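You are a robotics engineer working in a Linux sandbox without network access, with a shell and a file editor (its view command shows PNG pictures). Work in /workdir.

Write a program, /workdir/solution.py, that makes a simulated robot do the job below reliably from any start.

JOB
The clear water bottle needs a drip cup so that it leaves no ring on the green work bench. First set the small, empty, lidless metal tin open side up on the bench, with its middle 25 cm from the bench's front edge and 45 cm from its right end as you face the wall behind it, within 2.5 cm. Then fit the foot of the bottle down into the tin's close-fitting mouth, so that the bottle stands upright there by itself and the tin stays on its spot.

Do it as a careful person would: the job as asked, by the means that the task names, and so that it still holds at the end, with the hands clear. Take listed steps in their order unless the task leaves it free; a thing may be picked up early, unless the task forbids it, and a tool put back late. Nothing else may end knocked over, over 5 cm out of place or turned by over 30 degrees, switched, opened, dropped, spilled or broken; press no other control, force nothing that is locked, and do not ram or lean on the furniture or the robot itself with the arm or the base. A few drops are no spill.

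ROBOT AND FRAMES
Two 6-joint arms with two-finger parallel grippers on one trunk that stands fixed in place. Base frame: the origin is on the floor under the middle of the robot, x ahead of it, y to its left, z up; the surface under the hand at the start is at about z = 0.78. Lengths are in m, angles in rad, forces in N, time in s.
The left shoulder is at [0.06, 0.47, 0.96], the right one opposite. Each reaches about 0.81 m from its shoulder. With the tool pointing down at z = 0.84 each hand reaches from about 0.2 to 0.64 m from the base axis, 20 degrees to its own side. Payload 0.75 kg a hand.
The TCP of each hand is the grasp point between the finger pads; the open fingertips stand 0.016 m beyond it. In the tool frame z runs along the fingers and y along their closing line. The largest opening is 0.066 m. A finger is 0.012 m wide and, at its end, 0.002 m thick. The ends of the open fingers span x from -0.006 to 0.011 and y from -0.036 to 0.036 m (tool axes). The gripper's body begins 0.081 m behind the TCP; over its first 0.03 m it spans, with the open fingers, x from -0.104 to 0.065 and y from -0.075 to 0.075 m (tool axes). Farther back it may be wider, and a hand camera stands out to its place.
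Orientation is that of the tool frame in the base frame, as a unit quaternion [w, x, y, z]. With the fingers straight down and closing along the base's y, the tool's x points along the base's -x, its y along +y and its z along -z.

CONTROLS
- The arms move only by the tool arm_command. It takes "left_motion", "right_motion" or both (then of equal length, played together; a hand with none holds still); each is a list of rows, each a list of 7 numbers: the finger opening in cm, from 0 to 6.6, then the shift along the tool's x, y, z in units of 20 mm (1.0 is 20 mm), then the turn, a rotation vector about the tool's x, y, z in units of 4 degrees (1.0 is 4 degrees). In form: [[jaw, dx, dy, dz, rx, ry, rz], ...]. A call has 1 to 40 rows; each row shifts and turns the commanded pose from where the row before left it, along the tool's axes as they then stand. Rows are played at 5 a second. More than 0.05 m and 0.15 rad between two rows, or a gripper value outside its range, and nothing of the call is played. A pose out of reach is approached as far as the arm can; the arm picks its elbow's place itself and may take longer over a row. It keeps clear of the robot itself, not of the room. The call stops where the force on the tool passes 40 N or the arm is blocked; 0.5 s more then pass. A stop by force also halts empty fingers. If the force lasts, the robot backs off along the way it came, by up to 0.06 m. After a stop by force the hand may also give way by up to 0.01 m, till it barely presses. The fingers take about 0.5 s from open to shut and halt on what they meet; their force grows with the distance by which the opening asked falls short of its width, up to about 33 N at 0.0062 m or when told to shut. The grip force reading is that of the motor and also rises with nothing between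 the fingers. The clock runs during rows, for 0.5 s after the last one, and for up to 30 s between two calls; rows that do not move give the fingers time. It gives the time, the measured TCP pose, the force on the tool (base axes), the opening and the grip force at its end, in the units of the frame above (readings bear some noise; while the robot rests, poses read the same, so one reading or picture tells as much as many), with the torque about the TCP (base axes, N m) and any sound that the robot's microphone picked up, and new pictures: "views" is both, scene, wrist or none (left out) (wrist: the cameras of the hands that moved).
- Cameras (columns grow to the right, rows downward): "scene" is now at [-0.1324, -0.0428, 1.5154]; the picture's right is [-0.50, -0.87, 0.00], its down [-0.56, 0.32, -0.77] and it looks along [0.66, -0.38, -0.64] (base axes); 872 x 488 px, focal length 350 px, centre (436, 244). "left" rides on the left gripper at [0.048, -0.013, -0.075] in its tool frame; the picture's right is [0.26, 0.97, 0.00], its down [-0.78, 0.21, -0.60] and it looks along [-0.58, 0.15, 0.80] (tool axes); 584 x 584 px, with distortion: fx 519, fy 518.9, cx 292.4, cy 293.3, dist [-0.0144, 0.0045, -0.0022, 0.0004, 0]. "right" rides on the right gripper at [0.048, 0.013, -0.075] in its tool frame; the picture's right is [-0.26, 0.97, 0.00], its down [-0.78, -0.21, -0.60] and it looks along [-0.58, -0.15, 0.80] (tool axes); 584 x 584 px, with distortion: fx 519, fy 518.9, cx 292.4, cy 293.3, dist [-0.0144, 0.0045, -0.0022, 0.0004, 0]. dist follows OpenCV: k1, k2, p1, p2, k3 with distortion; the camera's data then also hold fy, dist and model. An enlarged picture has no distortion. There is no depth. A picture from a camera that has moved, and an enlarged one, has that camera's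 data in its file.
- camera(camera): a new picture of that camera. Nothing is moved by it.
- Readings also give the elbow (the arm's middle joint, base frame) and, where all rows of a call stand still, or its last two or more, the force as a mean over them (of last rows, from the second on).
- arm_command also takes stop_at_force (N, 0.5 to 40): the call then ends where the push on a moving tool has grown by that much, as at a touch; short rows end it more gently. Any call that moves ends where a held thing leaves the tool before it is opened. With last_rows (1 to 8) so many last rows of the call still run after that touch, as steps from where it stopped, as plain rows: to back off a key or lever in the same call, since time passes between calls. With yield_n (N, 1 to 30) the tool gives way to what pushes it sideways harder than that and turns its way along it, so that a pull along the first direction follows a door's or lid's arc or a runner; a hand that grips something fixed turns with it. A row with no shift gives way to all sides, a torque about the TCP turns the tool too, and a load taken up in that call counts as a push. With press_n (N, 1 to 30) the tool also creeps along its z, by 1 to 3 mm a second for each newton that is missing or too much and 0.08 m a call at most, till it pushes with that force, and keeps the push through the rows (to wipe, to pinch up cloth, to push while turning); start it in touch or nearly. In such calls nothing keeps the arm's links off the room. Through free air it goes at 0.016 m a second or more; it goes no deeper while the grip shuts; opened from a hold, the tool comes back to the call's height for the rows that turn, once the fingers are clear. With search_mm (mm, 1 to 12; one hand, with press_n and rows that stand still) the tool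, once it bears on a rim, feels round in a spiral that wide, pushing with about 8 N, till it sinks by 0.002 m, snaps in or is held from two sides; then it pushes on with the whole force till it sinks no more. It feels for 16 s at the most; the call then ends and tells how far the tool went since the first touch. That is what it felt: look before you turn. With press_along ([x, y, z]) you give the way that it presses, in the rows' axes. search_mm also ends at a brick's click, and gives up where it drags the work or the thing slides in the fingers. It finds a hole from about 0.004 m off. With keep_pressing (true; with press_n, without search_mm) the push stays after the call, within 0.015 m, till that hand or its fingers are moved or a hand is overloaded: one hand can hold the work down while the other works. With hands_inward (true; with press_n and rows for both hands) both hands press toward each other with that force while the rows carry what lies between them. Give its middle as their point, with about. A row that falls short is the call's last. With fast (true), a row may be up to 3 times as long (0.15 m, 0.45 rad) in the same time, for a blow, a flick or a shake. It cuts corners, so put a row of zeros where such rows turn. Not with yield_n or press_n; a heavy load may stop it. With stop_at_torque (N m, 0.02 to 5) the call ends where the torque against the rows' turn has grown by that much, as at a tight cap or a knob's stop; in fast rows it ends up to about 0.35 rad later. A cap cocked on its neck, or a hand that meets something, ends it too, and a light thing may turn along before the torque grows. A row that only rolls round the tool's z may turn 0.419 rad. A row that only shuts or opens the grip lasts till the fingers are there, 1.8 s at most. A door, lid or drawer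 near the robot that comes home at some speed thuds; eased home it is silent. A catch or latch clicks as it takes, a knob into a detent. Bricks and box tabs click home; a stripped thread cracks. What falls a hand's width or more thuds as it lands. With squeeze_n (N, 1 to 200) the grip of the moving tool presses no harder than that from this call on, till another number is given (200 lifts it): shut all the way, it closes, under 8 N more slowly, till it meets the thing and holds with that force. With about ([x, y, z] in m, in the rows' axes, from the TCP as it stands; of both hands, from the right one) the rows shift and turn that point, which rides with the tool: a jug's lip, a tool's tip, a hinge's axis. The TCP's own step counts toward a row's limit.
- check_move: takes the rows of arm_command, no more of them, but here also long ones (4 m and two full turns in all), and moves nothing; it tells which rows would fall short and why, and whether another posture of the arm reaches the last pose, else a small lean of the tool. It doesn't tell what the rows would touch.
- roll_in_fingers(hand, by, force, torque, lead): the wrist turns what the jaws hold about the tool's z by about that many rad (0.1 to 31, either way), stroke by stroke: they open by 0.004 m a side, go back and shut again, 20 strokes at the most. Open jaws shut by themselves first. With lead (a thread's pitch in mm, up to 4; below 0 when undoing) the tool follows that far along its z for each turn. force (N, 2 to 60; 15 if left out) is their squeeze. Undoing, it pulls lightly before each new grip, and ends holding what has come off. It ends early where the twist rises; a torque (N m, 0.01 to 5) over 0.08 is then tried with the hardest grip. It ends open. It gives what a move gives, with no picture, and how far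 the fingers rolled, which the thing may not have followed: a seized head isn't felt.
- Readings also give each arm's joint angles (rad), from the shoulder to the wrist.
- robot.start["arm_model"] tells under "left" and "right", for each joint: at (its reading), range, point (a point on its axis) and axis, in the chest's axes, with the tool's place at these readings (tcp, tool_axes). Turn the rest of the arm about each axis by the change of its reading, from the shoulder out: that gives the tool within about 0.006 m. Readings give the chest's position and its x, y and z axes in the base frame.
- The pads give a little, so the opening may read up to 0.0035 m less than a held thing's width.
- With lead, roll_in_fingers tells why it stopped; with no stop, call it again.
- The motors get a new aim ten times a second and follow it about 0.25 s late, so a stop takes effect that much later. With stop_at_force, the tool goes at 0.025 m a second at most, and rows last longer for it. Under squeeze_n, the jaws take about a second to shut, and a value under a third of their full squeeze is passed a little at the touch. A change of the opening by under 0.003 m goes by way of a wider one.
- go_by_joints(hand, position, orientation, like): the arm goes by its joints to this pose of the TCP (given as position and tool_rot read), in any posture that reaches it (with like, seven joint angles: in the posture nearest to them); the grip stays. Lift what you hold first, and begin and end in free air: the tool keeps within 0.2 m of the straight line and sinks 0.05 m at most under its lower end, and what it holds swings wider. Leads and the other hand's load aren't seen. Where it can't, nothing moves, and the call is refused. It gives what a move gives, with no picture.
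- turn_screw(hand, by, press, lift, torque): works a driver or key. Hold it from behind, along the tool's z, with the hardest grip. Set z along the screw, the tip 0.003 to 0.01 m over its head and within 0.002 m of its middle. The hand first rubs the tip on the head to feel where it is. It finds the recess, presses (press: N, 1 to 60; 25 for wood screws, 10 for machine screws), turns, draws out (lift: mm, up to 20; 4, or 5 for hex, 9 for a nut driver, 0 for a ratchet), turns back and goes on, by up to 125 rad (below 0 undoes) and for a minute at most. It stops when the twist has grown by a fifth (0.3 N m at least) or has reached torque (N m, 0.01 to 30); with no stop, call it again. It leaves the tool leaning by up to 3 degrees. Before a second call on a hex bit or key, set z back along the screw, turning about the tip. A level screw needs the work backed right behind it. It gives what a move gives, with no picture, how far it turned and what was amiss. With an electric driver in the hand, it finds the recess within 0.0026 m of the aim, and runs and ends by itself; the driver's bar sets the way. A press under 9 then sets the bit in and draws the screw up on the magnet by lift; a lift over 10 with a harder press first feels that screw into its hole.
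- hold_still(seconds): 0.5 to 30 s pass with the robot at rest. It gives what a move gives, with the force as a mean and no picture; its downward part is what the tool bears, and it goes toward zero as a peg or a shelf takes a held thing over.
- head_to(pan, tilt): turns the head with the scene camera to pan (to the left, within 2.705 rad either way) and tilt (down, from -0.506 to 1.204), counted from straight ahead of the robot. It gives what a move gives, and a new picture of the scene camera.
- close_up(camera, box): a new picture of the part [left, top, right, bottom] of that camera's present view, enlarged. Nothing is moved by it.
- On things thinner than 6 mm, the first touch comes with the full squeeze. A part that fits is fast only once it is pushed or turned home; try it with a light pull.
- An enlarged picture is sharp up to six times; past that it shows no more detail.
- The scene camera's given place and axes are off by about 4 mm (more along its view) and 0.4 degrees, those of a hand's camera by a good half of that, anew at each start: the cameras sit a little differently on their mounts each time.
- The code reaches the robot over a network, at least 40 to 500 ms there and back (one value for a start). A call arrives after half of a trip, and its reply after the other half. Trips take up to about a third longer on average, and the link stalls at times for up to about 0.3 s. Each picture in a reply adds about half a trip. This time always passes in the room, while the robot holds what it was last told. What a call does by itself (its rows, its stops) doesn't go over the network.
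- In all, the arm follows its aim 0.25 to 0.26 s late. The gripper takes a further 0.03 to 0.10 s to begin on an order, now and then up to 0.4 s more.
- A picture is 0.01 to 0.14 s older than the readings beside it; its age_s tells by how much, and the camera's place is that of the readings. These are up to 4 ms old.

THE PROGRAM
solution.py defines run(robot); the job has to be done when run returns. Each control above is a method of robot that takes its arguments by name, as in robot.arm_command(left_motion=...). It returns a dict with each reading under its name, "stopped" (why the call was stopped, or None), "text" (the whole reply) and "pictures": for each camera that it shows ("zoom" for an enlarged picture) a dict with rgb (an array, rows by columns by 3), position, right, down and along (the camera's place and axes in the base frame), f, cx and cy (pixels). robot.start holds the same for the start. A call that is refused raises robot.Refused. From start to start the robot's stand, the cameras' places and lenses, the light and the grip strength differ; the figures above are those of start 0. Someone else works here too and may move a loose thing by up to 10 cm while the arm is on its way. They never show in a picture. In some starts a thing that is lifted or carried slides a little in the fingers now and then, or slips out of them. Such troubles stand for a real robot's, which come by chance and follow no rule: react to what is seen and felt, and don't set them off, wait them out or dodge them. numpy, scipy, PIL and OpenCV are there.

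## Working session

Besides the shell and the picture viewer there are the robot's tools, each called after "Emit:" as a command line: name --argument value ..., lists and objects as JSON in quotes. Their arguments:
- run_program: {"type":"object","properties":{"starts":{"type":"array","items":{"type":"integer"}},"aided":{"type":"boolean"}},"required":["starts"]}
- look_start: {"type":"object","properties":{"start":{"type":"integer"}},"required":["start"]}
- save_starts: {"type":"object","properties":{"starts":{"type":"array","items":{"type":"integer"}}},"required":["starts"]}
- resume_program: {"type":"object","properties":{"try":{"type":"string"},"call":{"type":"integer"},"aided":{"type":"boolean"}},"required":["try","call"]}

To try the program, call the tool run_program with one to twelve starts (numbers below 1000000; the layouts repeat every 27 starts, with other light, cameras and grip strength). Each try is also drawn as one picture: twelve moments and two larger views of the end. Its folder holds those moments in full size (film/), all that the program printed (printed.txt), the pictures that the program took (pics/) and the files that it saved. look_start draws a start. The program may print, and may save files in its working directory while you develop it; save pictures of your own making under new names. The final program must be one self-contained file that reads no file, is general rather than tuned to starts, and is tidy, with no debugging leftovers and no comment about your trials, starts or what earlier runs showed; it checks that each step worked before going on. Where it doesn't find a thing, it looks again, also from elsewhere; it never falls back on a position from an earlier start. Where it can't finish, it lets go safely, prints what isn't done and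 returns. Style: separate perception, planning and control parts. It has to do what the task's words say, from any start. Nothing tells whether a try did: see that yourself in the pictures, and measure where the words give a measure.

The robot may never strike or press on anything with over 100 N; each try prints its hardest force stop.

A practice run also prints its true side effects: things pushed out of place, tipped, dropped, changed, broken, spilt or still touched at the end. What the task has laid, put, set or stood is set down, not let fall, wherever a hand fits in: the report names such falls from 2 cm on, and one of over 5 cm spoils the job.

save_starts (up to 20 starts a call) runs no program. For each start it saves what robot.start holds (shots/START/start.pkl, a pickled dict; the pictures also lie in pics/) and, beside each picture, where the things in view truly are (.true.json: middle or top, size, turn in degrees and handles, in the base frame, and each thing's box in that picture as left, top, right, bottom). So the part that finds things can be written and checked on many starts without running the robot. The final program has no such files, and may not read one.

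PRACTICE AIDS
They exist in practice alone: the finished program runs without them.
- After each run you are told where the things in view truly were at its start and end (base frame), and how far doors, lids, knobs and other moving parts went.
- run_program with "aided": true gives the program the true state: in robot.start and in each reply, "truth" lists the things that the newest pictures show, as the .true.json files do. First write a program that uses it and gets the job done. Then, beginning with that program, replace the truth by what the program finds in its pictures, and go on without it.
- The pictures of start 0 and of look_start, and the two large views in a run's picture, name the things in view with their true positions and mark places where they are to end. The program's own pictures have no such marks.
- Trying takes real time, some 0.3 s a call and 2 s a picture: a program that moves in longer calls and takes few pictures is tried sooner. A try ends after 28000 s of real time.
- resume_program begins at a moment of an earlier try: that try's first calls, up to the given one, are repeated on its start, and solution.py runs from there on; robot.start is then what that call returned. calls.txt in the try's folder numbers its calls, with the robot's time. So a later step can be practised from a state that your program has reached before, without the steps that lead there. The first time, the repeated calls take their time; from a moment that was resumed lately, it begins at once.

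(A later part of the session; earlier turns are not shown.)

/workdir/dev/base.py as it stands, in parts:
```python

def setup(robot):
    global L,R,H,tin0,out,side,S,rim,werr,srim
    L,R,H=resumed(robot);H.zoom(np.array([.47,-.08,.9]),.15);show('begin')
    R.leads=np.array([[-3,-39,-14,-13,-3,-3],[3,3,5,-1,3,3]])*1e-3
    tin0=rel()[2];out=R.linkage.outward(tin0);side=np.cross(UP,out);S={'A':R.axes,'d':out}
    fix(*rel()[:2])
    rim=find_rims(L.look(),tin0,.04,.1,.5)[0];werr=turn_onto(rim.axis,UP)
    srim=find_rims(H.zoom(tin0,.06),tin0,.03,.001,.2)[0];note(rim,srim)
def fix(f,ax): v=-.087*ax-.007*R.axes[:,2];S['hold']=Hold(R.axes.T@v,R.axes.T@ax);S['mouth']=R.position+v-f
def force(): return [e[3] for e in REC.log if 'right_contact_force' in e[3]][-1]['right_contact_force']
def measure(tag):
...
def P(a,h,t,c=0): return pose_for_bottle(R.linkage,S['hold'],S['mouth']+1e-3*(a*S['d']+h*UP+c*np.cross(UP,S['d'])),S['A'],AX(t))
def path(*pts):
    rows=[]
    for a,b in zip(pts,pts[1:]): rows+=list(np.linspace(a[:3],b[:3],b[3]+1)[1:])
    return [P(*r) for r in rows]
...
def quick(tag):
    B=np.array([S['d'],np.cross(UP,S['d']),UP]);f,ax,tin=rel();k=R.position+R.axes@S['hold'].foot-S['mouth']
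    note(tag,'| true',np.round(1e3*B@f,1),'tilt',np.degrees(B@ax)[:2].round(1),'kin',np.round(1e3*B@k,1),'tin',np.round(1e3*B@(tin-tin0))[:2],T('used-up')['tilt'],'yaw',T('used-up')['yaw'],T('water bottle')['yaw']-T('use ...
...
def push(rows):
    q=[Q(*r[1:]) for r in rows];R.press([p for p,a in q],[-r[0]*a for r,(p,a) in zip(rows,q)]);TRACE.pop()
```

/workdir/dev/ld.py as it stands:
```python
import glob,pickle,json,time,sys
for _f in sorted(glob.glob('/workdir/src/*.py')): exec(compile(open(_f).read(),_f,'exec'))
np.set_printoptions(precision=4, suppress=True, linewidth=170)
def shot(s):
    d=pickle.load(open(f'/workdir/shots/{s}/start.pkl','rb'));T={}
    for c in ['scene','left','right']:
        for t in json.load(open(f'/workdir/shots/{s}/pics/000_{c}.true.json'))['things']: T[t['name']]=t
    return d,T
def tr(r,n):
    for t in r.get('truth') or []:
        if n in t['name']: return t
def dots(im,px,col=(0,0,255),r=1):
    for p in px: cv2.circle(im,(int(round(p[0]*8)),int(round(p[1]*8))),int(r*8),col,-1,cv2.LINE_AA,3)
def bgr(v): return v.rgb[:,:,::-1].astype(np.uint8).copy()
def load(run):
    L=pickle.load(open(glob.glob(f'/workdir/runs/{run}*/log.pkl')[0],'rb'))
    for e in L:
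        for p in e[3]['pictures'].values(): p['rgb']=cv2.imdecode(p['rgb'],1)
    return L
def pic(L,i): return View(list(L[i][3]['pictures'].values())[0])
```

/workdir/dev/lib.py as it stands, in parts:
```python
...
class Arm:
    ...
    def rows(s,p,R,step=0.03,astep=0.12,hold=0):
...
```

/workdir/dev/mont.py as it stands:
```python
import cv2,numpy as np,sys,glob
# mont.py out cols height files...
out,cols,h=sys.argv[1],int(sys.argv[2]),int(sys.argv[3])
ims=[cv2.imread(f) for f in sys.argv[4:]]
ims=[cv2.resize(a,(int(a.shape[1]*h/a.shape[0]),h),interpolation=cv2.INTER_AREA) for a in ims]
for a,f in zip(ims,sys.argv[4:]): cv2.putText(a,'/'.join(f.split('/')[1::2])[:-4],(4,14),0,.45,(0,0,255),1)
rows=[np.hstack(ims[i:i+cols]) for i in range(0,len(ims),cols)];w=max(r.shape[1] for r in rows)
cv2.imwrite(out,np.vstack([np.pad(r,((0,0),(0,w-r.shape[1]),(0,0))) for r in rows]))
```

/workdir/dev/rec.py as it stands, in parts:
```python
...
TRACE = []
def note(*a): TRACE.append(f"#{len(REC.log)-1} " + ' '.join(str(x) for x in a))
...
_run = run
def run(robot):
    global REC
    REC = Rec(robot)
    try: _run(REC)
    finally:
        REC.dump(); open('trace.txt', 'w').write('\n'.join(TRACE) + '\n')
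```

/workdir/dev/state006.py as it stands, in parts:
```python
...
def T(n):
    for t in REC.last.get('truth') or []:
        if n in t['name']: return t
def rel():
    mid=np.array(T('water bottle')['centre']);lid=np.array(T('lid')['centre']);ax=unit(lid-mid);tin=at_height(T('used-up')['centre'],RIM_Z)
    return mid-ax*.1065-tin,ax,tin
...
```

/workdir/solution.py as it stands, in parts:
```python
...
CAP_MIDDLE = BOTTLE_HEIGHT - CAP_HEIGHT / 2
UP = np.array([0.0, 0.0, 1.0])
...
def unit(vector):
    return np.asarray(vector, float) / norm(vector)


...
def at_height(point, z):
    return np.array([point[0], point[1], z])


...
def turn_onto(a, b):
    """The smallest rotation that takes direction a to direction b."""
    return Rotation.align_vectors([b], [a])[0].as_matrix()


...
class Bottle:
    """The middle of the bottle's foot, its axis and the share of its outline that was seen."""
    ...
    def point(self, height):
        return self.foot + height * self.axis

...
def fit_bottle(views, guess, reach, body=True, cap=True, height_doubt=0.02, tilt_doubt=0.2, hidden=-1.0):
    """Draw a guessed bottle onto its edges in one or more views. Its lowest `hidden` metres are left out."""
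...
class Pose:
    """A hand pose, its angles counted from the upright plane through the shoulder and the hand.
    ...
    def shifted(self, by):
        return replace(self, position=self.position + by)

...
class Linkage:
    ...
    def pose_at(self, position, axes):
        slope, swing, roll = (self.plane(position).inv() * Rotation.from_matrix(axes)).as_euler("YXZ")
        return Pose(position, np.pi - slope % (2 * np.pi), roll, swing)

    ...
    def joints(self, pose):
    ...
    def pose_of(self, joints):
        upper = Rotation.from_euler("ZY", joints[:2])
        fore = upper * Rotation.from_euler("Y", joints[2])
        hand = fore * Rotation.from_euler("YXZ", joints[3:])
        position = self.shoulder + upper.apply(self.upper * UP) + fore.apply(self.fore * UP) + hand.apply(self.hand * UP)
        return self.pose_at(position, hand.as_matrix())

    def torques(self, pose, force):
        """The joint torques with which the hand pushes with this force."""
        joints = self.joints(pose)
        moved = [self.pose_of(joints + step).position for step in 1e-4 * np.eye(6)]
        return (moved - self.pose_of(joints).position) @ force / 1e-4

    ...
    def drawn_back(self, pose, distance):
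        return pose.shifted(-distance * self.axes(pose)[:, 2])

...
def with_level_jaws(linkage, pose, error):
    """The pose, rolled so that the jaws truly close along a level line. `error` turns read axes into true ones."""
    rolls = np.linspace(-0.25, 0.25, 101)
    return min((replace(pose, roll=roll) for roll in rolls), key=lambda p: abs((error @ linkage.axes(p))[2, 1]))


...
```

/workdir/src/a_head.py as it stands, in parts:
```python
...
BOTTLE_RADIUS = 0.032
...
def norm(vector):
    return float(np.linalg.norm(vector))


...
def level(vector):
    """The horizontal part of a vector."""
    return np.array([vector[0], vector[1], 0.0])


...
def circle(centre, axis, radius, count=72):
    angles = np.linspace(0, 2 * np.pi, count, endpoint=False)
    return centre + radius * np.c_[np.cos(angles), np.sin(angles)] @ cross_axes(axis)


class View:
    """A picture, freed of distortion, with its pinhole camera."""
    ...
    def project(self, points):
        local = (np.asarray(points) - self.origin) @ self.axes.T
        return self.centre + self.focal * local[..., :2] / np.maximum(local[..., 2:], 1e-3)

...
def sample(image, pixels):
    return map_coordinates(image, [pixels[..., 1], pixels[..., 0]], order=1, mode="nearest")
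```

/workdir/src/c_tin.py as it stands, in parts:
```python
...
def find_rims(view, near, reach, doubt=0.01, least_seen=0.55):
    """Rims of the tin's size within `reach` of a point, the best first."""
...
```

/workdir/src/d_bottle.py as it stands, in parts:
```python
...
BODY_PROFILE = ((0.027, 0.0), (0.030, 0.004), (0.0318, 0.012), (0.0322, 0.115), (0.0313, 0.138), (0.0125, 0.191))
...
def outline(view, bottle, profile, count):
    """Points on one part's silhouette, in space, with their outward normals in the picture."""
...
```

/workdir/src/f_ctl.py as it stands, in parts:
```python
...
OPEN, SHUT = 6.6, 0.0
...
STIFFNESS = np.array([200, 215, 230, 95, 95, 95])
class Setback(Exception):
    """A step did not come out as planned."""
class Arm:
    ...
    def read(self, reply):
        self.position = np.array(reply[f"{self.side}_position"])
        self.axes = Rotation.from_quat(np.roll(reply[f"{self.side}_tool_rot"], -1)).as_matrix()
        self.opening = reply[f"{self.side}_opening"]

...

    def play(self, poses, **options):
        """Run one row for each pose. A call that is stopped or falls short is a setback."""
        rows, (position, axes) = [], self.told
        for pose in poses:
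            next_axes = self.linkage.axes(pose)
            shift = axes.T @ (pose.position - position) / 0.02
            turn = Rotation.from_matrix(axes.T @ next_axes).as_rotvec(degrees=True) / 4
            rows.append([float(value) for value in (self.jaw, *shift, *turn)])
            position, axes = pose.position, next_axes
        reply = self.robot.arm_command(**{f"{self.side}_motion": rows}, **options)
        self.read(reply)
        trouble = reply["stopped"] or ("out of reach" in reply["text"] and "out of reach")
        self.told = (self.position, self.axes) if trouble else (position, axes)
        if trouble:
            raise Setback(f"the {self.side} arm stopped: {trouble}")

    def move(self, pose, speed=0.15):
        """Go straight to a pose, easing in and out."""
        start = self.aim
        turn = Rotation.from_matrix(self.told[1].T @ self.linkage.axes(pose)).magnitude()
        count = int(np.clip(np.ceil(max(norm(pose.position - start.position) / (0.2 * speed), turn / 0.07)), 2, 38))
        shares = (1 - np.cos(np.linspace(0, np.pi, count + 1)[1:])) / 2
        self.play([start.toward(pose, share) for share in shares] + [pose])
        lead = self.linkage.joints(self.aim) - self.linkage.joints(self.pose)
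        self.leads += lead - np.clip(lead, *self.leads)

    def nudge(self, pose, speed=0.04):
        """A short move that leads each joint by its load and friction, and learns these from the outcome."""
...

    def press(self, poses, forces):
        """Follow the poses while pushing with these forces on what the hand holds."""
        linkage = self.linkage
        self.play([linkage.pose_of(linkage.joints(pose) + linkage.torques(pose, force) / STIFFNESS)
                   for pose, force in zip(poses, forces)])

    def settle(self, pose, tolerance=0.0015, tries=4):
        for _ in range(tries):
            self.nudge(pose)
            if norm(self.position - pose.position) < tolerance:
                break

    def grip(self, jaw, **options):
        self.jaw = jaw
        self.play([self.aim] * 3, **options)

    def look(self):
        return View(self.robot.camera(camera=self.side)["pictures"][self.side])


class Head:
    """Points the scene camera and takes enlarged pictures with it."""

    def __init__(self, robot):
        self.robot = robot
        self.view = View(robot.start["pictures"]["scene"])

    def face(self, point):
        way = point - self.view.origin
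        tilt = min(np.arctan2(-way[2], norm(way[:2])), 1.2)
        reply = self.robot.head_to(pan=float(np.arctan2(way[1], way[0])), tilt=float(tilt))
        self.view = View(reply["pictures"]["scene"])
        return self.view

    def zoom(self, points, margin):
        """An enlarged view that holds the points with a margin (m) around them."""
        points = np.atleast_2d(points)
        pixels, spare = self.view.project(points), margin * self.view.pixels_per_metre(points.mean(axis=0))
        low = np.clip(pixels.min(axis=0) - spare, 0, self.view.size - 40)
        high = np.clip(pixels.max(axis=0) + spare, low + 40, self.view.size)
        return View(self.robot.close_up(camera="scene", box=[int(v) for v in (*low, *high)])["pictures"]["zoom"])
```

```bash
cd /workdir; python3 - <<'E'
s=open('runs/027_start0/solution.py').read()
a=s.index('def setup(robot)');b=s.index('def run(robot):\n    setup')
open('dev/base.py','w').write('\n'+s[a:b])
s=open('src/f_ctl.py').read()
old=s[s.index('    def play(self'):s.index('    def move(self')]
new='''    def rows(self, poses):
        rows, (position, axes) = [], self.told
        for pose in poses:
            next_axes = self.linkage.axes(pose)
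            shift = axes.T @ (pose.position - position) / 0.02
            turn = Rotation.from_matrix(axes.T @ next_axes).as_rotvec(degrees=True) / 4
            rows.append([float(value) for value in (self.jaw, *shift, *turn)])
            position, axes = pose.position, next_axes
        return rows

    def play(self, poses, **options):
        play_together({self: poses}, **options)

'''
s=s.replace(old,new)
old=s[s.index('    def press(self'):s.index('    def settle(self')]
new='''    def pushing(self, pose, force):
        """The aim with which the hand, held up at this pose, pushes with this force."""
        return self.linkage.pose_of(self.linkage.joints(pose) + self.linkage.torques(pose, force) / STIFFNESS)

    def press(self, poses, forces):
        self.play([self.pushing(pose, force) for pose, force in zip(poses, forces)])

'''
s=s.replace(old,new)
s=s.replace('''class Head:''','''def play_together(paths, **options):
    """Run one row for each pose of each arm's path. A call that is stopped or falls short is a setback."""
    robot = next(iter(paths)).robot
    reply = robot.arm_command(**{f"{arm.side}_motion": arm.rows(poses) for arm, poses in paths.items()}, **options)
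    trouble = reply["stopped"] or ("out of reach" in reply["text"] and "out of reach")
    for arm, poses in paths.items():
        arm.read(reply)
        arm.told = (arm.position, arm.axes) if trouble else (poses[-1].position, arm.linkage.axes(poses[-1]))
    if trouble:
        raise Setback(f"an arm stopped: {trouble}")


class Head:''')
open('src/f_ctl.py','w').write(s)
E
cat > dev/two.py <<'E'

def last(k): return [e[3] for e in REC.log if k in e[3]][-1][k]
def two(tag):
    f,ax,tin=rel()
    note(tag,'t',last('time'),'| true',np.round(1e3*f,1),'tilt',np.degrees(ax)[:2].round(1),'tin',np.round(1e3*(tin-tin0))[:2],T('used-up')['tilt'],T('used-up')['foot_top_z'],'yaw',T('water bottle')['yaw']-T('used-up')['yaw'],'R',np.round(1e3*(R.position-S['G'][R][0])),R.opening,np.round(last('right_contact_force')),'L',np.round(1e3*(L.position-S['G'][L][0])),L.opening,np.round(last('left_contact_force')));return f,ax
def grab():
    f,ax,tin=rel();S['ax']=ax
    S['G']={R:(R.position,R.axes,CAP_MIDDLE),L:(L.position,L.axes,S['low'])}
def both(rows):
    """rows: (Fr, Fl, tx, ty, dh)"""
    paths={R:[],L:[]}
    for Fr,Fl,tx,ty,dh in rows:
        ax=unit([np.radians(tx),np.radians(ty),1]);turn=turn_onto(S['ax'],ax)
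        for a,F in ((R,Fr),(L,Fl)):
            p,A,h=S['G'][a]
            paths[a].append(a.pushing(a.linkage.pose_at(p+h*(ax-S['ax'])+1e-3*dh*UP,turn@A),-F*ax))
    play_together(paths)
E
cat > dev/y1.py <<'E'

def run(robot):
    setup(robot)
    fix(*measure('up'))
    for h in (12,6,2):
        R.nudge(P(0,h,0));TRACE.pop();fix(*measure(str(h)))
    R.nudge(P(0,-3,0));fix(*measure('-3'))
    push(np.linspace((-3,0,0),(5,0,0),5));f,ax=measure('perched')
    K=L.linkage;b=Bottle(tin0+f,UP);S['low']=.05;g=Pose(b.point(S['low']),1.3)
    L.move(K.drawn_back(g,.11).shifted(.01*UP))
    for d in (.08,.05):
        L.settle(K.drawn_back(g,d),.003,2)
        n=fit_bottle([L.look()],b,.012,cap=False);note(n)
        if n.seen>.4:
            b=n;err=turn_onto(b.axis,UP);c=L.position+err@(b.foot-L.position)
            g=with_level_jaws(K,Pose(at_height(c,g.position[2]),1.3),err);note(g)
    H.zoom(np.array([.47,-.08,.9]),.2);quick('before')
    for d in (.03,.015,0):
        L.nudge(K.drawn_back(g,d));quick('in')
    L.look();H.zoom(np.array([.47,-.08,.9]),.2)
    L.grip(SHUT);R.read(REC.last);grab();two('shut')
    F=22
    both(np.linspace((5,0,0,0,0),(F,F,0,0,0),10));two('pressed')
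    both(np.linspace((F,F,0,0,0),(F,F,4,0,0),8));f,ax=two('tilted')
    for k in range(4):
        dh=min(1e3*f[2]+3.5,0)
        both([(F,F,4*np.cos(a),4*np.sin(a),dh) for a in np.linspace(0,np.pi,13)[1:]]);two('half')
        both([(F,F,4*np.cos(a),4*np.sin(a),dh) for a in np.linspace(np.pi,2*np.pi,13)[1:]]);f,ax=two('full')
    both([(F,F,r*np.cos(a),r*np.sin(a),dh) for a,r in zip(np.linspace(0,4*np.pi,38),np.linspace(4,0,38))]);two('spiral')
    H.zoom(np.array([.47,-.08,.9]),.2)
    both(np.linspace((F,F,0,0,dh),(0,0,0,0,dh),8));two('eased')
    H.zoom(tin0,.07)
E
cat src/*.py dev/state006.py dev/base.py dev/two.py dev/y1.py dev/rec.py > solution.py; python3 -c "import ast;ast.parse(open('solution.py').read())"
```

```text
(no output)
```

Emit:
resume_program --try "runs/006_start0" --call 80 --aided true

```text
start 0: the program ran to its end; ended at 142 s after 49 calls; force stops 0; side effects: bottle is still touched; bottle/cap is still touched; picture: runs/031_start0/film.png
truly, at the start (base frame, m): used-up polish tin middle [0.45, 0.08, 0.789], turned -90.0 degrees; green work bench top [0.49, 0.32, 0.78], turned -90.0 degrees; water bottle middle [0.53, -0.2, 0.886], turned -90.0 degrees; lid middle [0.53, -0.2, 0.99], turned -90.0 degrees; sole brush middle [0.55, -0.38, 0.797], turned -70.0 degrees; right bench drawer middle [0.406, -0.187, 0.662], slid to 0.0 (shut 0.0, open 0.33); right small cupboard door middle [0.774, -0.119, 1.002], turned to 0.0 degrees (shut 0.0, open 112.0)
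truly, at the end (base frame, m): used-up polish tin middle [0.465, -0.07, 0.789], turned -100.0 degrees; water bottle middle [0.465, -0.072, 0.893], turned -73.0 degrees; lid middle [0.464, -0.074, 0.997], turned -73.0 degrees; right bench drawer middle [0.406, -0.187, 0.662], slid to 0.0 (shut 0.0, open 0.33); sole brush middle [0.55, -0.38, 0.797], turned -70.0 degrees; right small cupboard door middle [0.774, -0.119, 1.002], turned to 0.0 degrees (shut 0.0, open 112.0); left small cupboard door middle [0.774, 0.159, 1.002], turned to 0.0 degrees (shut 0.0, open 112.0); steel water bowl middle [0.73, -0.405, 0.813], turned -90.0 degrees; middle bench drawer middle [0.406, 0.32, 0.662], slid to 0.0 (shut 0.0, open 0.33)
truly, parts that move: right bench drawer slides from 0 (shut) to 330 (open) mm: 0 at the start, 0 to 0 on the way, 0 at the end; right small cupboard door turns from 0 (shut) to 112 (open) degrees: 0 at the start, 0 to 0 on the way, 0 at the end; middle bench drawer slides from 0 (shut) to 330 (open) mm: 0 at the start, 0 to 0 on the way, 0 at the end; left small cupboard door turns from 0 (shut) to 112 (open) degrees: 0 at the start, 0 to 0 on the way, 0 at the end
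```

```bash
cd /workdir; dev/tr 031 | cut -c1-230 | tail -32
```

```text
#17 2 | h 3.5 vis [1.3 0.9] tilt [-0.2 0.2] kin [1. 0.5 2.9] tin [0. 0.] 0 [0.78, 0.798] yaw -102.0 28.0 0.0274 [-0.5, -1.8, 0.9] [0.6 0.6 0.7]
#18 88.1 r N [0.4733 -0.0832 0.9929] dq [-8 4 14 -19 -11 -8] lead [-4 4 -3 -7 2 4] open 0.0274 33.4 F [0.7, 2.7, 2.8] MISS [0.3 -0.6 1.3]
#20 -3 | h -2.5 vis [0.7 -1.3] tilt [-0.1 -0.1] kin [0.9 -1. -1.7] tin [0. 0.] 0 [0.78, 0.798] yaw -102.0 28.0 0.0274 [0.7, 2.7, 2.8] [0.6 0.5 0.7]
#23 perched | h -3.5 vis [-0.1 -0.5] tilt [-0.1 0.3] kin [-1.1 -0.9 -4. ] tin [0. 0.] 0 [0.78, 0.798] yaw -102.0 28.0 0.0274 [1.0, 1.6, 6.5] [0.6 0.5 0.7]
#24 92.9 l run/move [0.4069 0.0059 0.8922] dq [-1 9 278 -887 6 -1] lead [-1 16 5 -15 -2 0] open 0.0658 0.0 F [2.5, -2.5, 6.0] 
#25 94.7 l N [0.4231 -0.0159 0.8657] dq [-1 123 -128 5 -2 1] lead [0 13 -8 0 -2 0] open 0.0658 0.0 F [-8.0, 11.3, 5.0] MISS [-0.1 -0.2 -0.2]
#26 Bottle(foot=([0.4799, -0.0877, 0.8104]), axis=([-0.0628, 0.0029, 0.998 ]), seen=(0.5508))
#26 Pose(position=([0.4763, -0.0875, 0.8445]), lean=1.3, roll=(0.0499), swing=0.0)
#27 96.9 l N [0.4476 -0.0488 0.8572] dq [-2 106 -200 98 -5 48] lead [2 11 -8 4 3 4] open 0.0658 0.0 F [-9.0, 11.6, 4.9] MISS [0.1 0.1 -0.7]
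#28 Bottle(foot=([0.4784, -0.0879, 0.8094]), axis=([-0.0563, -0.0069, 0.9984]), seen=(0.5299))
#28 Pose(position=([0.4757, -0.0882, 0.8445]), lean=1.3, roll=(0.0499), swing=0.0)
#29 before | true [-0. 1.5 -3.5] tilt [0. -0.8] kin [-1.1 -0.9 -4. ] tin [-1. 1.] 0 yaw -102.0 27.0 0.0274 [-0.2, -1.2, 6.5]
#30 98.5 l N [0.4576 -0.065 0.8524] dq [-1 53 -102 56 3 5] lead [3 13 -10 -2 3 1] open 0.0658 0.0 F [-9.9, 11.8, 5.2] MISS [-0.8 0. -0.1]
#30 in | true [0. 0. -3.5] tilt [0. 0.] kin [-1.1 -0.9 -4. ] tin [-1. -1.] 0 yaw -102.0 27.0 0.0274 [1.3, -0.8, 6.9]
#31 99.7 l N [0.4659 -0.077 0.8477] dq [1 49 -82 27 5 -9] lead [4 12 -12 2 -1 2] open 0.0658 0.0 F [-12.2, 12.3, 6.7] MISS [-1.1 -0.4 -0.8]
#31 in | true [0. 0. -3.5] tilt [0. 0.] kin [-1.1 -0.9 -4. ] tin [-1. -1.] 0 yaw -102.0 27.0 0.0274 [-0.3, 0.5, 7.0]
#32 100.9 l N [0.4757 -0.0877 0.8444] dq [1 45 -87 45 -5 6] lead [3 14 -13 0 -1 3] open 0.0658 0.1 F [-10.6, 14.2, 6.0] MISS [0. 0.5 -0.1]
#32 in | true [0. 0. -3.5] tilt [0. 0.] kin [-1.1 -0.9 -4. ] tin [-1. -1.] 0 yaw -102.0 27.0 0.0274 [0.6, 0.2, 6.5]
#35 102.4 l run/grip [0.4752 -0.0892 0.8438] dq [-2 4 -6 2 1 3] lead [4 10 -8 -2 -2 0] open 0.0552 33.1 F [-12.0, 16.1, 6.8] 
#35 shut t 102.4 | true [1. 0. -3.5] tilt [-0.6 -0.6] tin [1. 0.] 0 [0.78, 0.798] yaw 27.0 R [0. 0. 0.] 0.0274 [3. 2. 9.] L [0. 0. 0.] 0.0552 [-12. 16. 7.]
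#36 pressed t 105.0 | true [-1.1 0.1 -5.4] tilt [1.1 -2.2] tin [0. 2.] 2 [0.779, 0.801] yaw 27.0 R [3. -4. -2.] 0.0274 [6. -1. 24.] L [-1. 1. -2.] 0.0549 [14. -17. 21.]
#37 tilted t 107.2 | true [-1.2 1.1 -13.2] tilt [3.3 -2.2] tin [-4. 5.] 0 [0.779, 0.798] yaw 27.0 R [7. 1. -12.] 0.0272 [-10. -6. 15.] L [-2. 4. -14.] 0.0549 [-3. 2. 21.]
#38 half t 110.2 | true [0.2 -0.9 -14.3] tilt [-3.3 -1.1] tin [-4. 6.] 1 [0.779, 0.799] yaw 26.0 R [-13. 2. -14.] 0.0272 [12. 17. 26.] L [-7. 2. -17.] 0.0549 [-4. 5. 23.]
#39 full t 113.2 | true [-1.2 0.1 -13.3] tilt [3.3 -1.7] tin [-4. 5.] 0 [0.779, 0.798] yaw 27.0 R [6. 3. -14.] 0.0272 [-13. -8. 20.] L [-2. 3. -21.] 0.0546 [8. -12. 21.]
#40 half t 116.2 | true [0.2 0.1 -14.3] tilt [-3.3 -1.7] tin [-5. 7.] 1 [0.779, 0.799] yaw 27.0 R [-14. 2. -16.] 0.0269 [12. 14. 26.] L [-7. 4. -22.] 0.0546 [-3. 2. 20.]
#41 full t 119.2 | true [-0.2 0.1 -13.3] tilt [3.3 -1.7] tin [-5. 6.] 1 [0.779, 0.798] yaw 27.0 R [6. 3. -14.] 0.0272 [-14. -10. 20.] L [-3. 3. -24.] 0.0546 [5. -7. 23.]
#42 half t 122.2 | true [1.2 1.1 -14.2] tilt [-3.9 -1.7] tin [-5. 7.] 1 [0.779, 0.799] yaw 28.0 R [-14. 4. -16.] 0.0269 [9. 14. 28.] L [-7. 4. -23.] 0.0546 [3. -3. 22.]
#43 full t 125.3 | true [-0.2 0.1 -13.3] tilt [3.3 -1.7] tin [-5. 6.] 1 [0.779, 0.798] yaw 27.0 R [7. 4. -15.] 0.0272 [-12. -8. 20.] L [-3. 3. -25.] 0.0546 [3. -5. 22.]
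#44 half t 128.5 | true [1.2 1.1 -13.2] tilt [-3.9 -1.1] tin [-6. 7.] 1 [0.779, 0.799] yaw 28.0 R [-15. 6. -16.] 0.0272 [10. 15. 27.] L [-7. 4. -24.] 0.0546 [5. -8. 20.]
#45 full t 131.5 | true [-1.2 1.1 -13.2] tilt [3.9 -2.2] tin [-6. 7.] 1 [0.779, 0.798] yaw 27.0 R [6. 4. -15.] 0.0274 [-13. -7. 20.] L [-3. 4. -26.] 0.0546 [7. -9. 21.]
#46 spiral t 139.8 | true [0. -0.9 -14.5] tilt [-0.6 -1.1] tin [-7. 7.] 0 [0.779, 0.798] yaw 28.0 R [-7. 5. -16.] 0.0272 [-9. -4. 19.] L [-7. 3. -27.] 0.0546 [3. -7. 18.]
#48 eased t 142.1 | true [1. 0. -11.5] tilt [-0.6 -1.1] tin [-4. 7.] 0 [0.78, 0.799] yaw 27.0 R [-4. 7. -13.] 0.0274 [-12. -6. -3.] L [-4. 3. -24.] 0.0546 [-6. 8. 2.]
```

```bash
cd /workdir; ls runs/031_start0/pics | grep png | tr '\n' ' '; cd runs/031_start0/pics; python3 ../../../dev/mont.py /workdir/my/m.png 3 420 $(ls *.png | tail -8 | head -1) $(ls *.png | tail -6); cat /workdir/dev/fine.py
```

```text
094_left.png 095_scene.png 096_zoom.png 099_left.png 100_zoom.png 101_zoom.png 102_left.png 105_zoom.png 106_left.png 108_zoom.png 109_left.png 112_zoom.png 113_left.png 115_zoom.png 116_left.png 118_zoom.png 119_left.png 123_left.png 125_left.png 126_zoom.png 131_left.png 132_zoom.png 150_zoom.png 152_zoom.png exec(open('/workdir/dev/ld.py').read())
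def label_h(v,b,h0):
    # height (in the bottle's frame) of the label's lower edge
    pts=circle(b.point(h0),b.axis,.032,120);n=pts-b.point(h0);to=v.origin-pts
    pts=pts[np.sum(n*to,1)/.032/np.linalg.norm(to,axis=1)>.4]
    g=v.rgb[...,1]-.5*(v.rgb[...,0]+v.rgb[...,2]);st=np.linspace(-.006,.006,121)
    val=sample(g,v.project(pts[:,None]+st[:,None]*b.axis));d=gaussian_filter1d(val,3,axis=1,order=1,mode='nearest')
    return h0+np.median(st[d.argmax(1)])
def table(run,draw=None):
    L=load(run);first=None
    for i,(n,w,kw,r) in enumerate(L):
        if n=='camera' and kw['camera']=='left' and tr(r,'lid') and tr(r,'used-up'):
            v=pic(L,i);mid=np.array(tr(r,'water bottle')['centre']);ax=unit(np.array(tr(r,'lid')['centre'])-mid);tin=np.array(tr(r,'used-up')['centre'])+.009*UP;f=mid-.1065*ax-tin
            rims=find_rims(v,tin,.03,.1,.3)
            if not rims: continue
            rim=rims[0];rim=snap_rim(v,bright_lines(v,tin),v.project(circle(rim.centre,rim.axis,TIN_RADIUS)),rim.centre[2],1.0)
            b=fit_bottle([v],Bottle(rim.centre+f,ax),.005,cap=False,height_doubt=.001,tilt_doubt=.05,hidden=.014)
            lh=label_h(v,b,.066);b.foot=b.point(lh-LH)
            A=rim.axis;y=unit(np.cross(A,np.cross(v.origin-rim.centre,A)));x=np.cross(y,A);B=np.array([x,y,A])
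            h=(rim.centre-b.foot)@A/(b.axis@A);c=B@(b.point(h)-rim.centre)*1e3;t=np.degrees(B@b.axis)[:2]
            out=[]
            for s in (1,-1):
                p=rim.centre+s*TIN_RADIUS*x-b.foot;hh=p@b.axis;out.append((round(1e3*norm(p-hh*b.axis),1),round(1e3*hh,1)))
            print(i,'seen %.2f %.2f'%(rim.seen,b.seen),'lh %.1f'%(lh*1e3),'depth %.1f'%(h*1e3),'off',c[:2].round(2),'reltilt',t.round(1),'rim(r,h) +',*map(float,out[0]),' -',*map(float,out[1]),'tin tilt',tr(r,'used-up')['tilt'],np.degrees(rim.axis[:2]).round(1))
LH=.066
if __name__=='__main__':
    for r in sys.argv[1:]: table(r)
```

View /workdir/my/m.png

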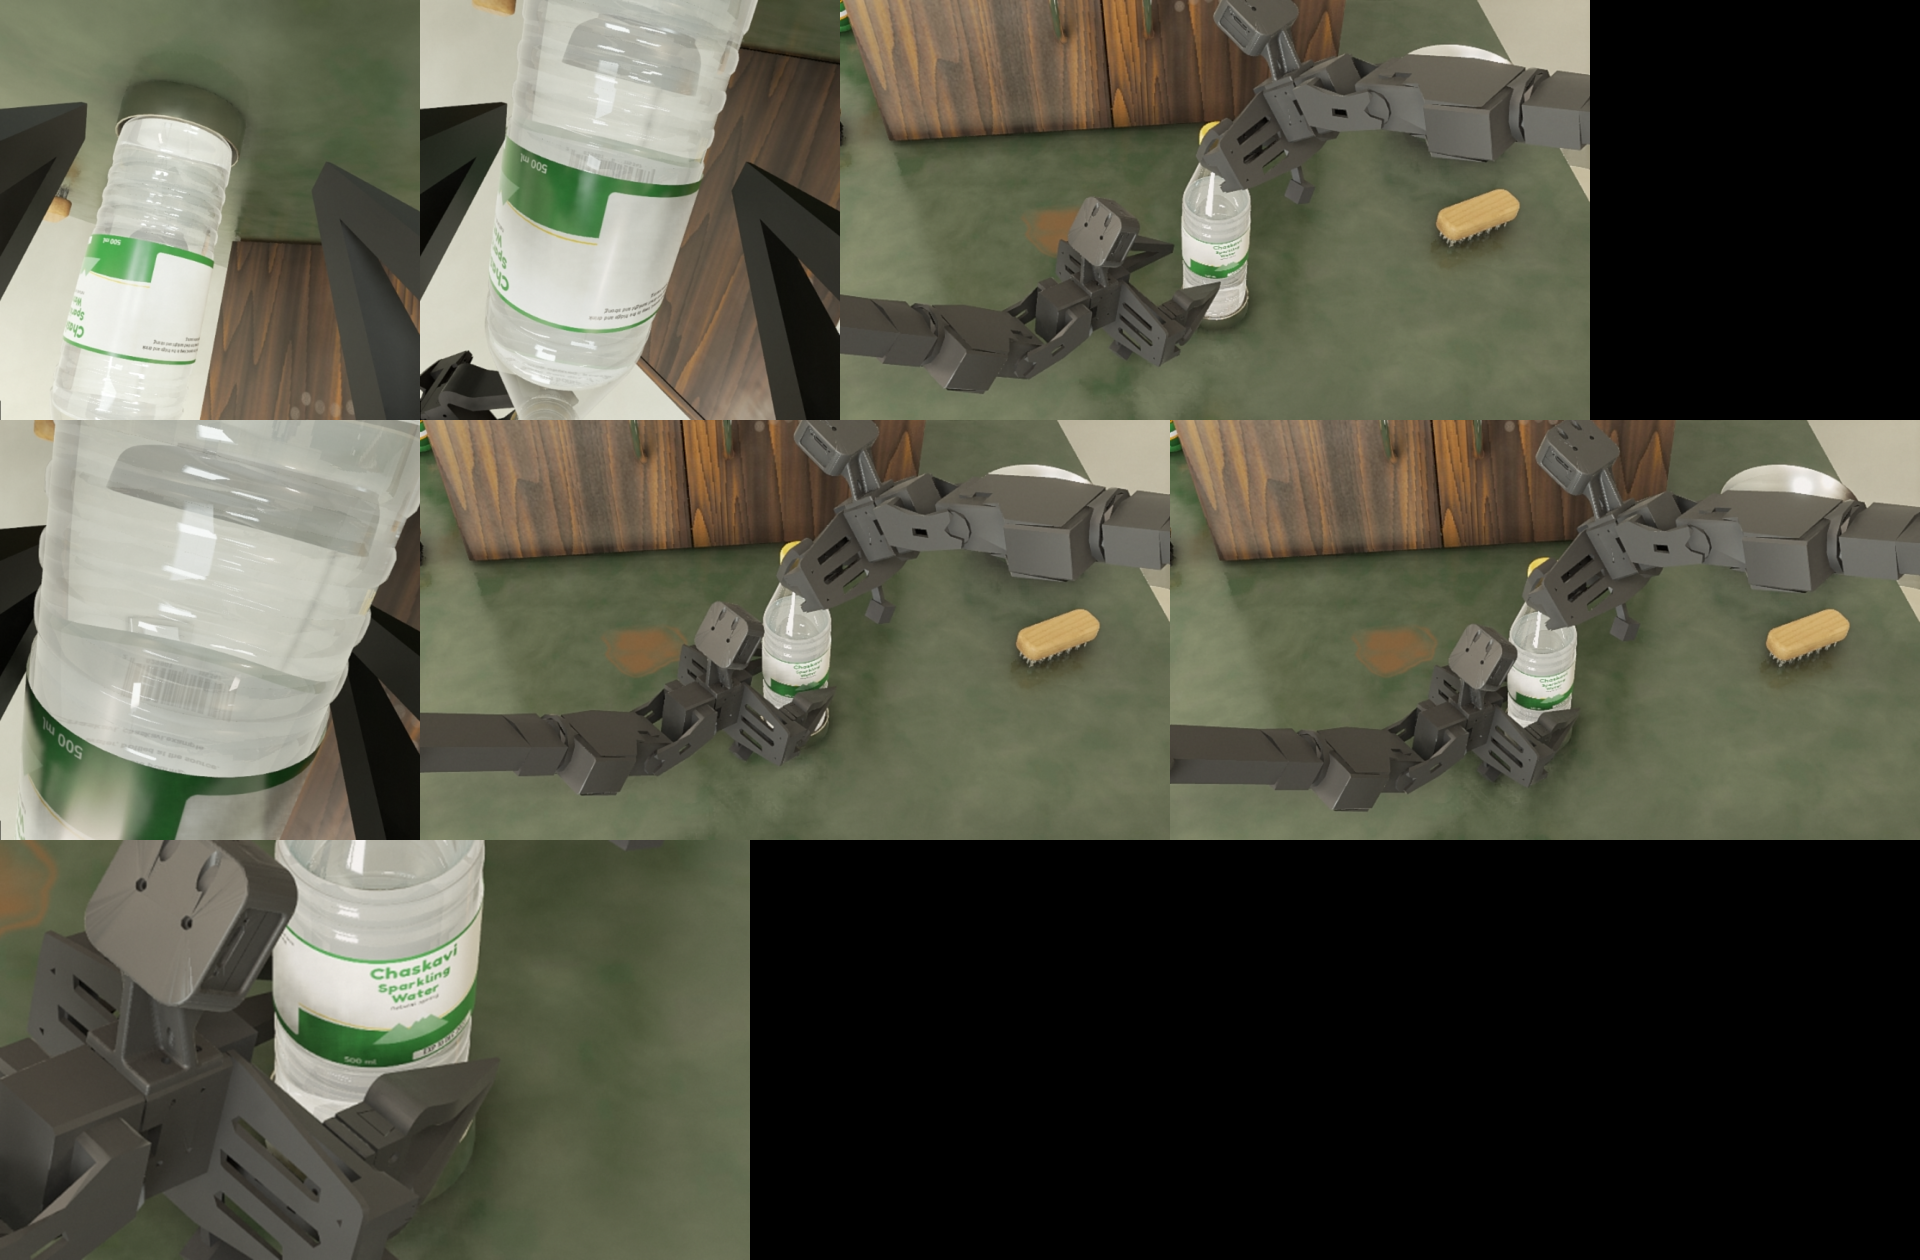

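```bash
cd /workdir; python3 - <<'E'
exec(open('/workdir/dev/ld.py').read())
L=load('031')
for i in (26,28,33):
    r=L[i][3];m=[e[3] for e in L[:i+1] if 'left_position' in e[3]][-1]
    p=np.array(m['left_position']);A=Rotation.from_quat(np.roll(m['left_tool_rot'],-1)).as_matrix()
    v=pic(L,i)
    b=fit_bottle([v],Bottle(np.array([0.4784,-0.0879,0.8094]),unit([-0.0563,-0.0069,0.9984])),.006,cap=False,height_doubt=.002,tilt_doubt=.03)
    q=b.point((p-b.foot)@b.axis)
    print(i,b,'axis in tool',np.round(1e3*A.T@(q-p),1),'height',(p-b.foot)@b.axis, A.T@b.axis)
    im=bgr(v);pts,_=outline(v,b,BODY_PROFILE,160);dots(im,v.project(pts),r=1.5);cv2.imwrite(f'my/t{i}.png',im)
E
python3 dev/mont.py my/m.png 3 480 my/t26.png my/t28.png my/t33.png
```

```text
26 Bottle(foot=array([ 0.4799, -0.0876,  0.8104]), axis=array([-0.062 ,  0.0021,  0.9981]), seen=np.float64(0.5423728813559322)) axis in tool [-26.7  -0.3  85.1] height 0.05883229081009247 [-0.953  -0.0481 -0.299 ]
28 Bottle(foot=array([ 0.4784, -0.0879,  0.8094]), axis=array([-0.0564, -0.0062,  0.9984]), seen=np.float64(0.5172413793103449)) axis in tool [-14.2  -0.6  46.3] height 0.04923406082359329 [-0.956  -0.001  -0.2932]
33 Bottle(foot=array([ 0.474 , -0.0825,  0.8101]), axis=array([-0.013 , -0.0272,  0.9995]), seen=np.float64(0.4788732394366197)) axis in tool [ 1.2  0.7 -4.5] height 0.034441985091712285 [-0.9664  0.0224 -0.2559]
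```

View /workdir/my/m.png

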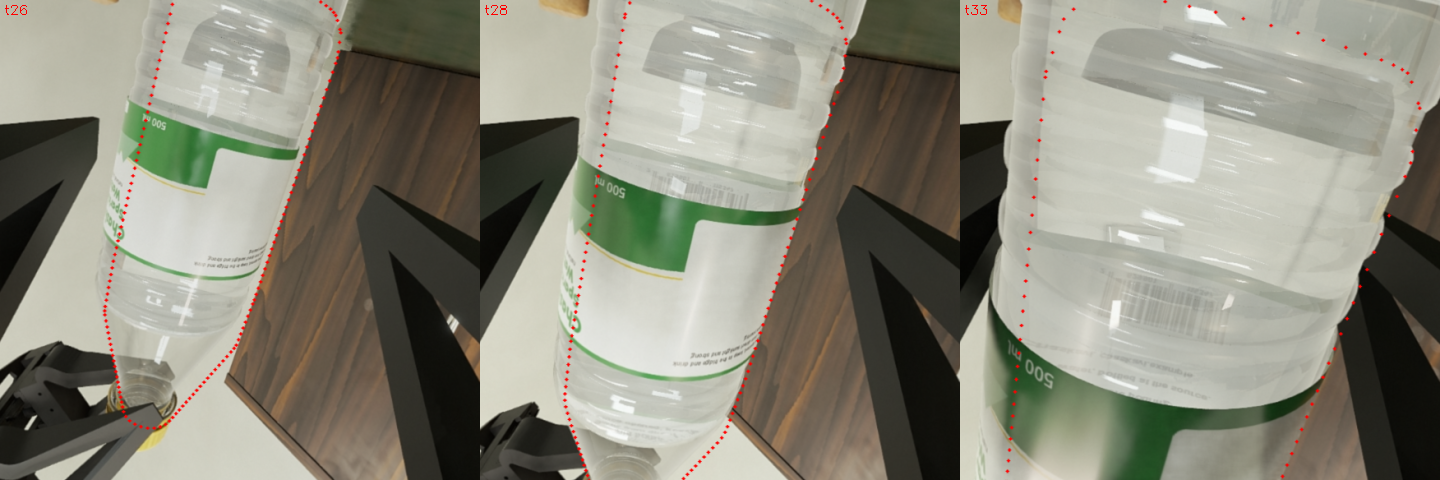

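```bash
cd /workdir; cat >> src/d_bottle.py <<'E'


def greenness(view):
    red, green, blue = np.moveaxis(np.log(cv2.GaussianBlur(view.rgb, (0, 0), 1.0) + 30), 2, 0)
    return green - (red + blue) / 2


def label_offset(view, bottle, reach):
    """How much higher along the axis the label's lower edge is seen than this bottle has it, or None."""
    points = circle(bottle.point(LABEL_BOTTOM), bottle.axis, BOTTLE_RADIUS, 120)
    facing = (points - bottle.point(LABEL_BOTTOM)) @ unit(level(view.origin - bottle.foot)) > 0.6 * BOTTLE_RADIUS
    steps = np.arange(-reach, reach, 0.0001)
    values = sample(greenness(view), view.project(points[facing, None] + steps[:, None] * bottle.axis))
    rises = gaussian_filter1d(values, 4, axis=1, order=1, mode="nearest") * 10
    firsts = (rises > 0.6 * rises.max(axis=1, keepdims=True)).argmax(axis=1)
    offsets = steps[firsts[rises.max(axis=1) > 0.08]]
    return float(np.median(offsets)) if len(offsets) > facing.sum() / 2 else None


def find_label(view, guess):
    """The bottle as told by the width of its label's green print, in a near and level view, or None."""
    ahead = unit(level(guess.foot - view.origin))
    green = greenness(view)
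    rays = view.rays(np.argwhere(green > np.median(green) + 0.2)[:, ::-1])
    hits = view.origin + rays * norm(level(guess.foot - view.origin)) / (rays @ ahead)[:, None] - guess.foot
    rays = rays[(np.abs(hits @ np.cross(UP, ahead)) < BOTTLE_RADIUS + 0.025) & (hits[:, 2] > LABEL_BOTTOM - 0.03)]
    if len(rays) < 500:
        return None

    def bearings(axis):
        return np.percentile(np.arctan2(rays @ np.cross(axis, ahead), rays @ ahead), [0.03, 99.97])

    axis = min(Rotation.from_rotvec(np.outer(np.linspace(-0.12, 0.12, 25), ahead)).apply(UP),
               key=lambda axis: np.ptp(bearings(axis)))
    low, high = bearings(axis)
    way = Rotation.from_rotvec((low + high) / 2 * axis).apply(ahead)
    centre = view.origin + way * BOTTLE_RADIUS / np.sin((high - low) / 2)
    bottle = Bottle(centre + axis * (guess.foot[2] - centre[2]), axis, 1.0)
    offset = label_offset(view, bottle, 0.025)
    if offset is None or norm(bottle.foot - guess.foot) > 0.03:
        return None
    return replace(bottle, foot=bottle.point(offset))
E
sed -i 's/^CAP_MIDDLE = .*/&\nLABEL_BOTTOM = 0.0645/' src/a_head.py
python3 - <<'E'
exec(open('/workdir/dev/ld.py').read())
L=load('031')
def hand(i):
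    m=[e[3] for e in L[:i+1] if 'left_position' in e[3]][-1]
    return np.array(m['left_position']),Rotation.from_quat(np.roll(m['left_tool_rot'],-1)).as_matrix()
p,A=hand(23);v=pic(L,23);rim=find_rims(v,np.array([.469,-.077,.798]),.04,.1,.4)[0];err=turn_onto(rim.axis,UP);print(rim,p+err@(rim.centre-p))
print('depth',label_offset(v,Bottle(rim.centre,rim.axis),.02))
g=Bottle(p+err@(rim.centre-p)-.0035*UP,UP)
for i in (26,28,33):
    p,A=hand(i);v=pic(L,i);b=find_label(v,g)
    q=b.point((p-b.foot)@b.axis)
    print(i,b,'axis in tool',np.round(1e3*A.T@(q-p),1),'height',(p-b.foot)@b.axis, A.T@b.axis)
    im=bgr(v);G=greenness(v);im[G>np.median(G)+.2]=(255,0,255);pts,_=outline(v,b,BODY_PROFILE,160);dots(im,v.project(pts),r=1.5);cv2.imwrite(f'my/t{i}.png',im)
# fingertip spread
ims=[]
for s in range(0,24):
    d,T=shot(s);v=View(d['pictures']['left']);im=bgr(v);ims.append(np.hstack([im[110:190,80:160],im[190:270,410:490]]))
cv2.imwrite('my/tips.png',np.vstack([np.hstack(ims[k:k+4]) for k in range(0,24,4)]))
E
python3 dev/mont.py my/m.png 4 400 my/t26.png my/t28.png my/t33.png my/tips.png
```

```text
Rim(centre=array([ 0.4664, -0.0799,  0.7968]), axis=array([-0.0214, -0.0219,  0.9995]), seen=np.float64(0.5222222222222223)) [ 0.4652 -0.0811  0.7974]
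depth -0.0061000000000000845
26 Bottle(foot=array([ 0.4716, -0.0803,  0.7918]), axis=array([-0.0619, -0.0505,  0.9968]), seen=1.0) axis in tool [-20.5  -5.5  78.3] height 0.07337116674357289 [-0.9629 -0.0795 -0.258 ]
28 Bottle(foot=array([ 0.4732, -0.0805,  0.793 ]), axis=array([-0.062 , -0.0504,  0.9968]), seen=1.0) axis in tool [-10.6  -3.2  39.5] height 0.06402079997563233 [-0.9646 -0.0317 -0.262 ]
33 Bottle(foot=array([ 0.4622, -0.089 ,  0.7954]), axis=array([0.0906, 0.0783, 0.9928]), seen=1.0) axis in tool [ 1.1 -5.7 -7.3] height 0.05001365184041569 [-0.9465  0.1677 -0.2758]
```

View /workdir/my/m.png

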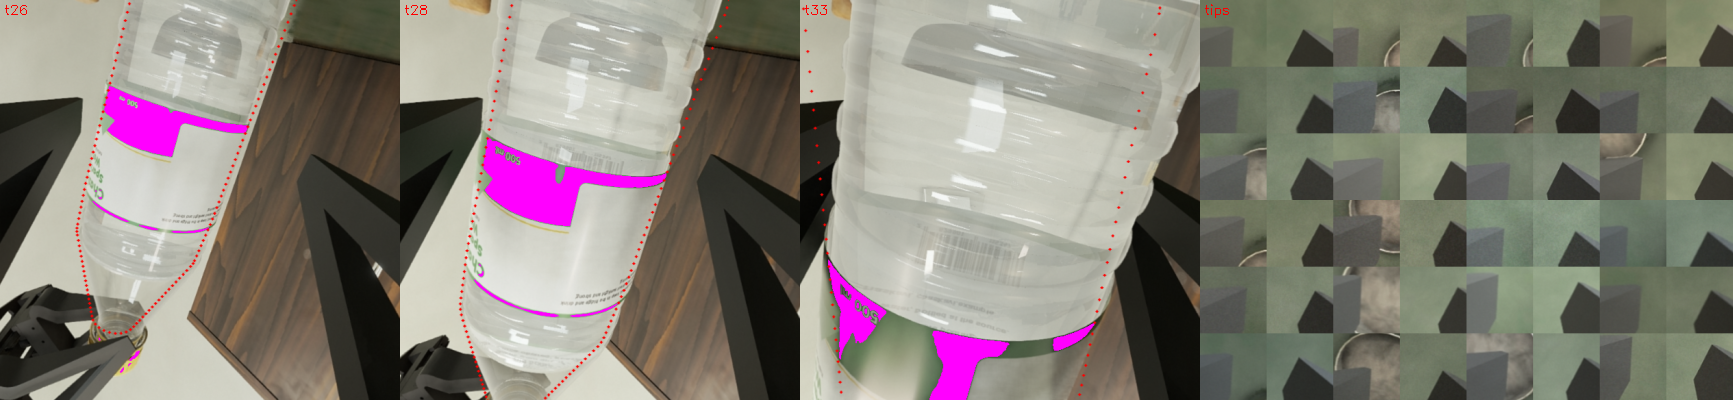

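```bash
cd /workdir; python3 - <<'E'
exec(open('/workdir/dev/ld.py').read())
for n,s in enumerate((2,15)):
    d,T=shot(s);v=View(d['pictures']['left']);p=np.array(d['left_position']);A=Rotation.from_quat(np.roll(d['left_tool_rot'],-1)).as_matrix()
    print(A.T@(v.origin-p),v.axes@A,v.focal,v.centre)
    im=np.uint8(np.clip(bgr(v)*1.4,0,255))
    for x in (-.006,.006):
        for y in (-.033,.033): dots(im,[v.project(p+A@[x,y,.016])],(0,0,255) if x>0 else (255,0,0),2)
    for k in range(0,584,50): cv2.line(im,(k,0),(k,583),(255,255,255),1) if k%100==0 else 0;cv2.line(im,(0,k),(583,k),(255,255,255),1) if k%100==0 else 0
    cv2.imwrite(f'my/t{n}.png',im)
E
python3 dev/mont.py my/m.png 2 584 my/t0.png my/t1.png
```

```text
[ 0.0476 -0.0112 -0.0738] [[ 0.255   0.9669  0.0001]
 [-0.7751  0.2044 -0.5979]
 [-0.5781  0.1524  0.8016]] 519.0 [291.9 292.8]
[ 0.0469 -0.0138 -0.0739] [[ 0.2553  0.9669 -0.0005]
 [-0.7754  0.2045 -0.5974]
 [-0.5775  0.1529  0.8019]] 519.0 [291.9 292.8]
```

View /workdir/my/m.png

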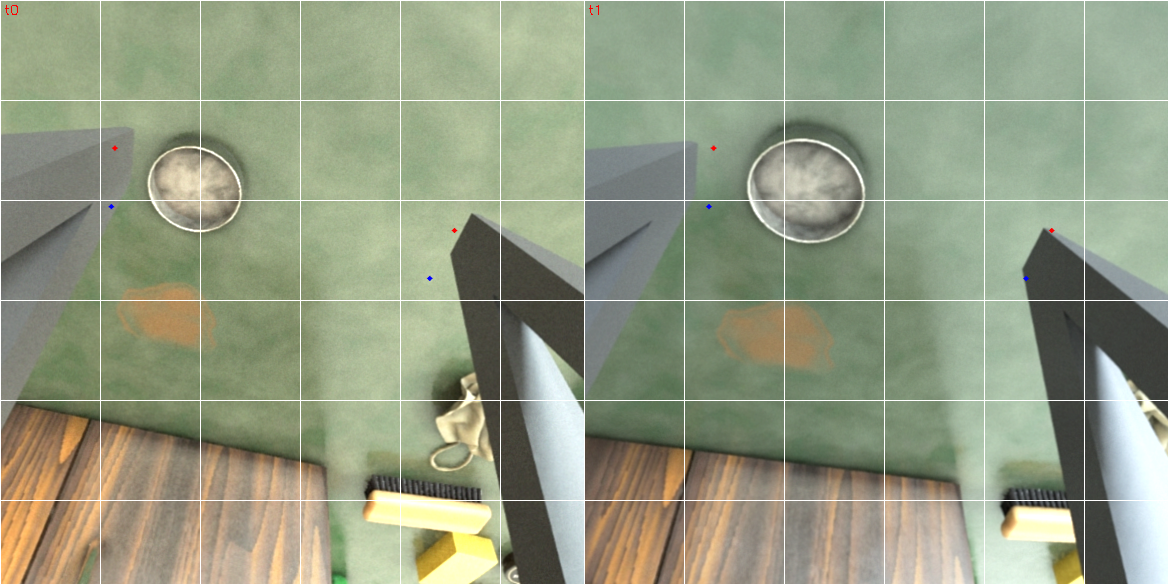

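```bash
cd /workdir; python3 - <<'E'
exec(open('/workdir/dev/ld.py').read())
d,T=shot(2);v=View(d['pictures']['left']);p=np.array(d['left_position']);A=Rotation.from_quat(np.roll(d['left_tool_rot'],-1)).as_matrix()
def pr(q,s): return v.project(p+A@(np.array(q)-s))
def dist(a,b,c): n=unit([b[1]-a[1],a[0]-b[0]]);return (np.array(c)-a)@n
def f(x):
    s=x[:3];w=x[3];o=[]
    for sg,a,b,c,e in ((-1,(133,128),(131,172),(0,435),(0,136)),(1,(472,213),(450,254),(522,583),(583,268))):
        a3=[w,sg*.033,.016];b3=[-w,sg*.033,.016]
        o+=list(pr(a3,s)-a)+list(pr(b3,s)-b)+[dist(pr(b3,s),pr([x[4],sg*x[5],0],s),c),dist(pr(a3,s),pr([x[6],sg*x[7],0],s),e)]
    return o
r=least_squares(f,[0,0,0,.005,-.01,.033,.01,.04],x_scale=.001);print(r.x,r.fun)
E
```

```text
[-0.005  -0.0026 -0.002   0.0046 -0.0097  0.0341  0.0085  0.038 ] [ 0.5138  0.2247 -1.3251  3.0696 -0.     -0.     -0.4706 -0.4721  1.357  -3.15   -0.     -0.    ]
```

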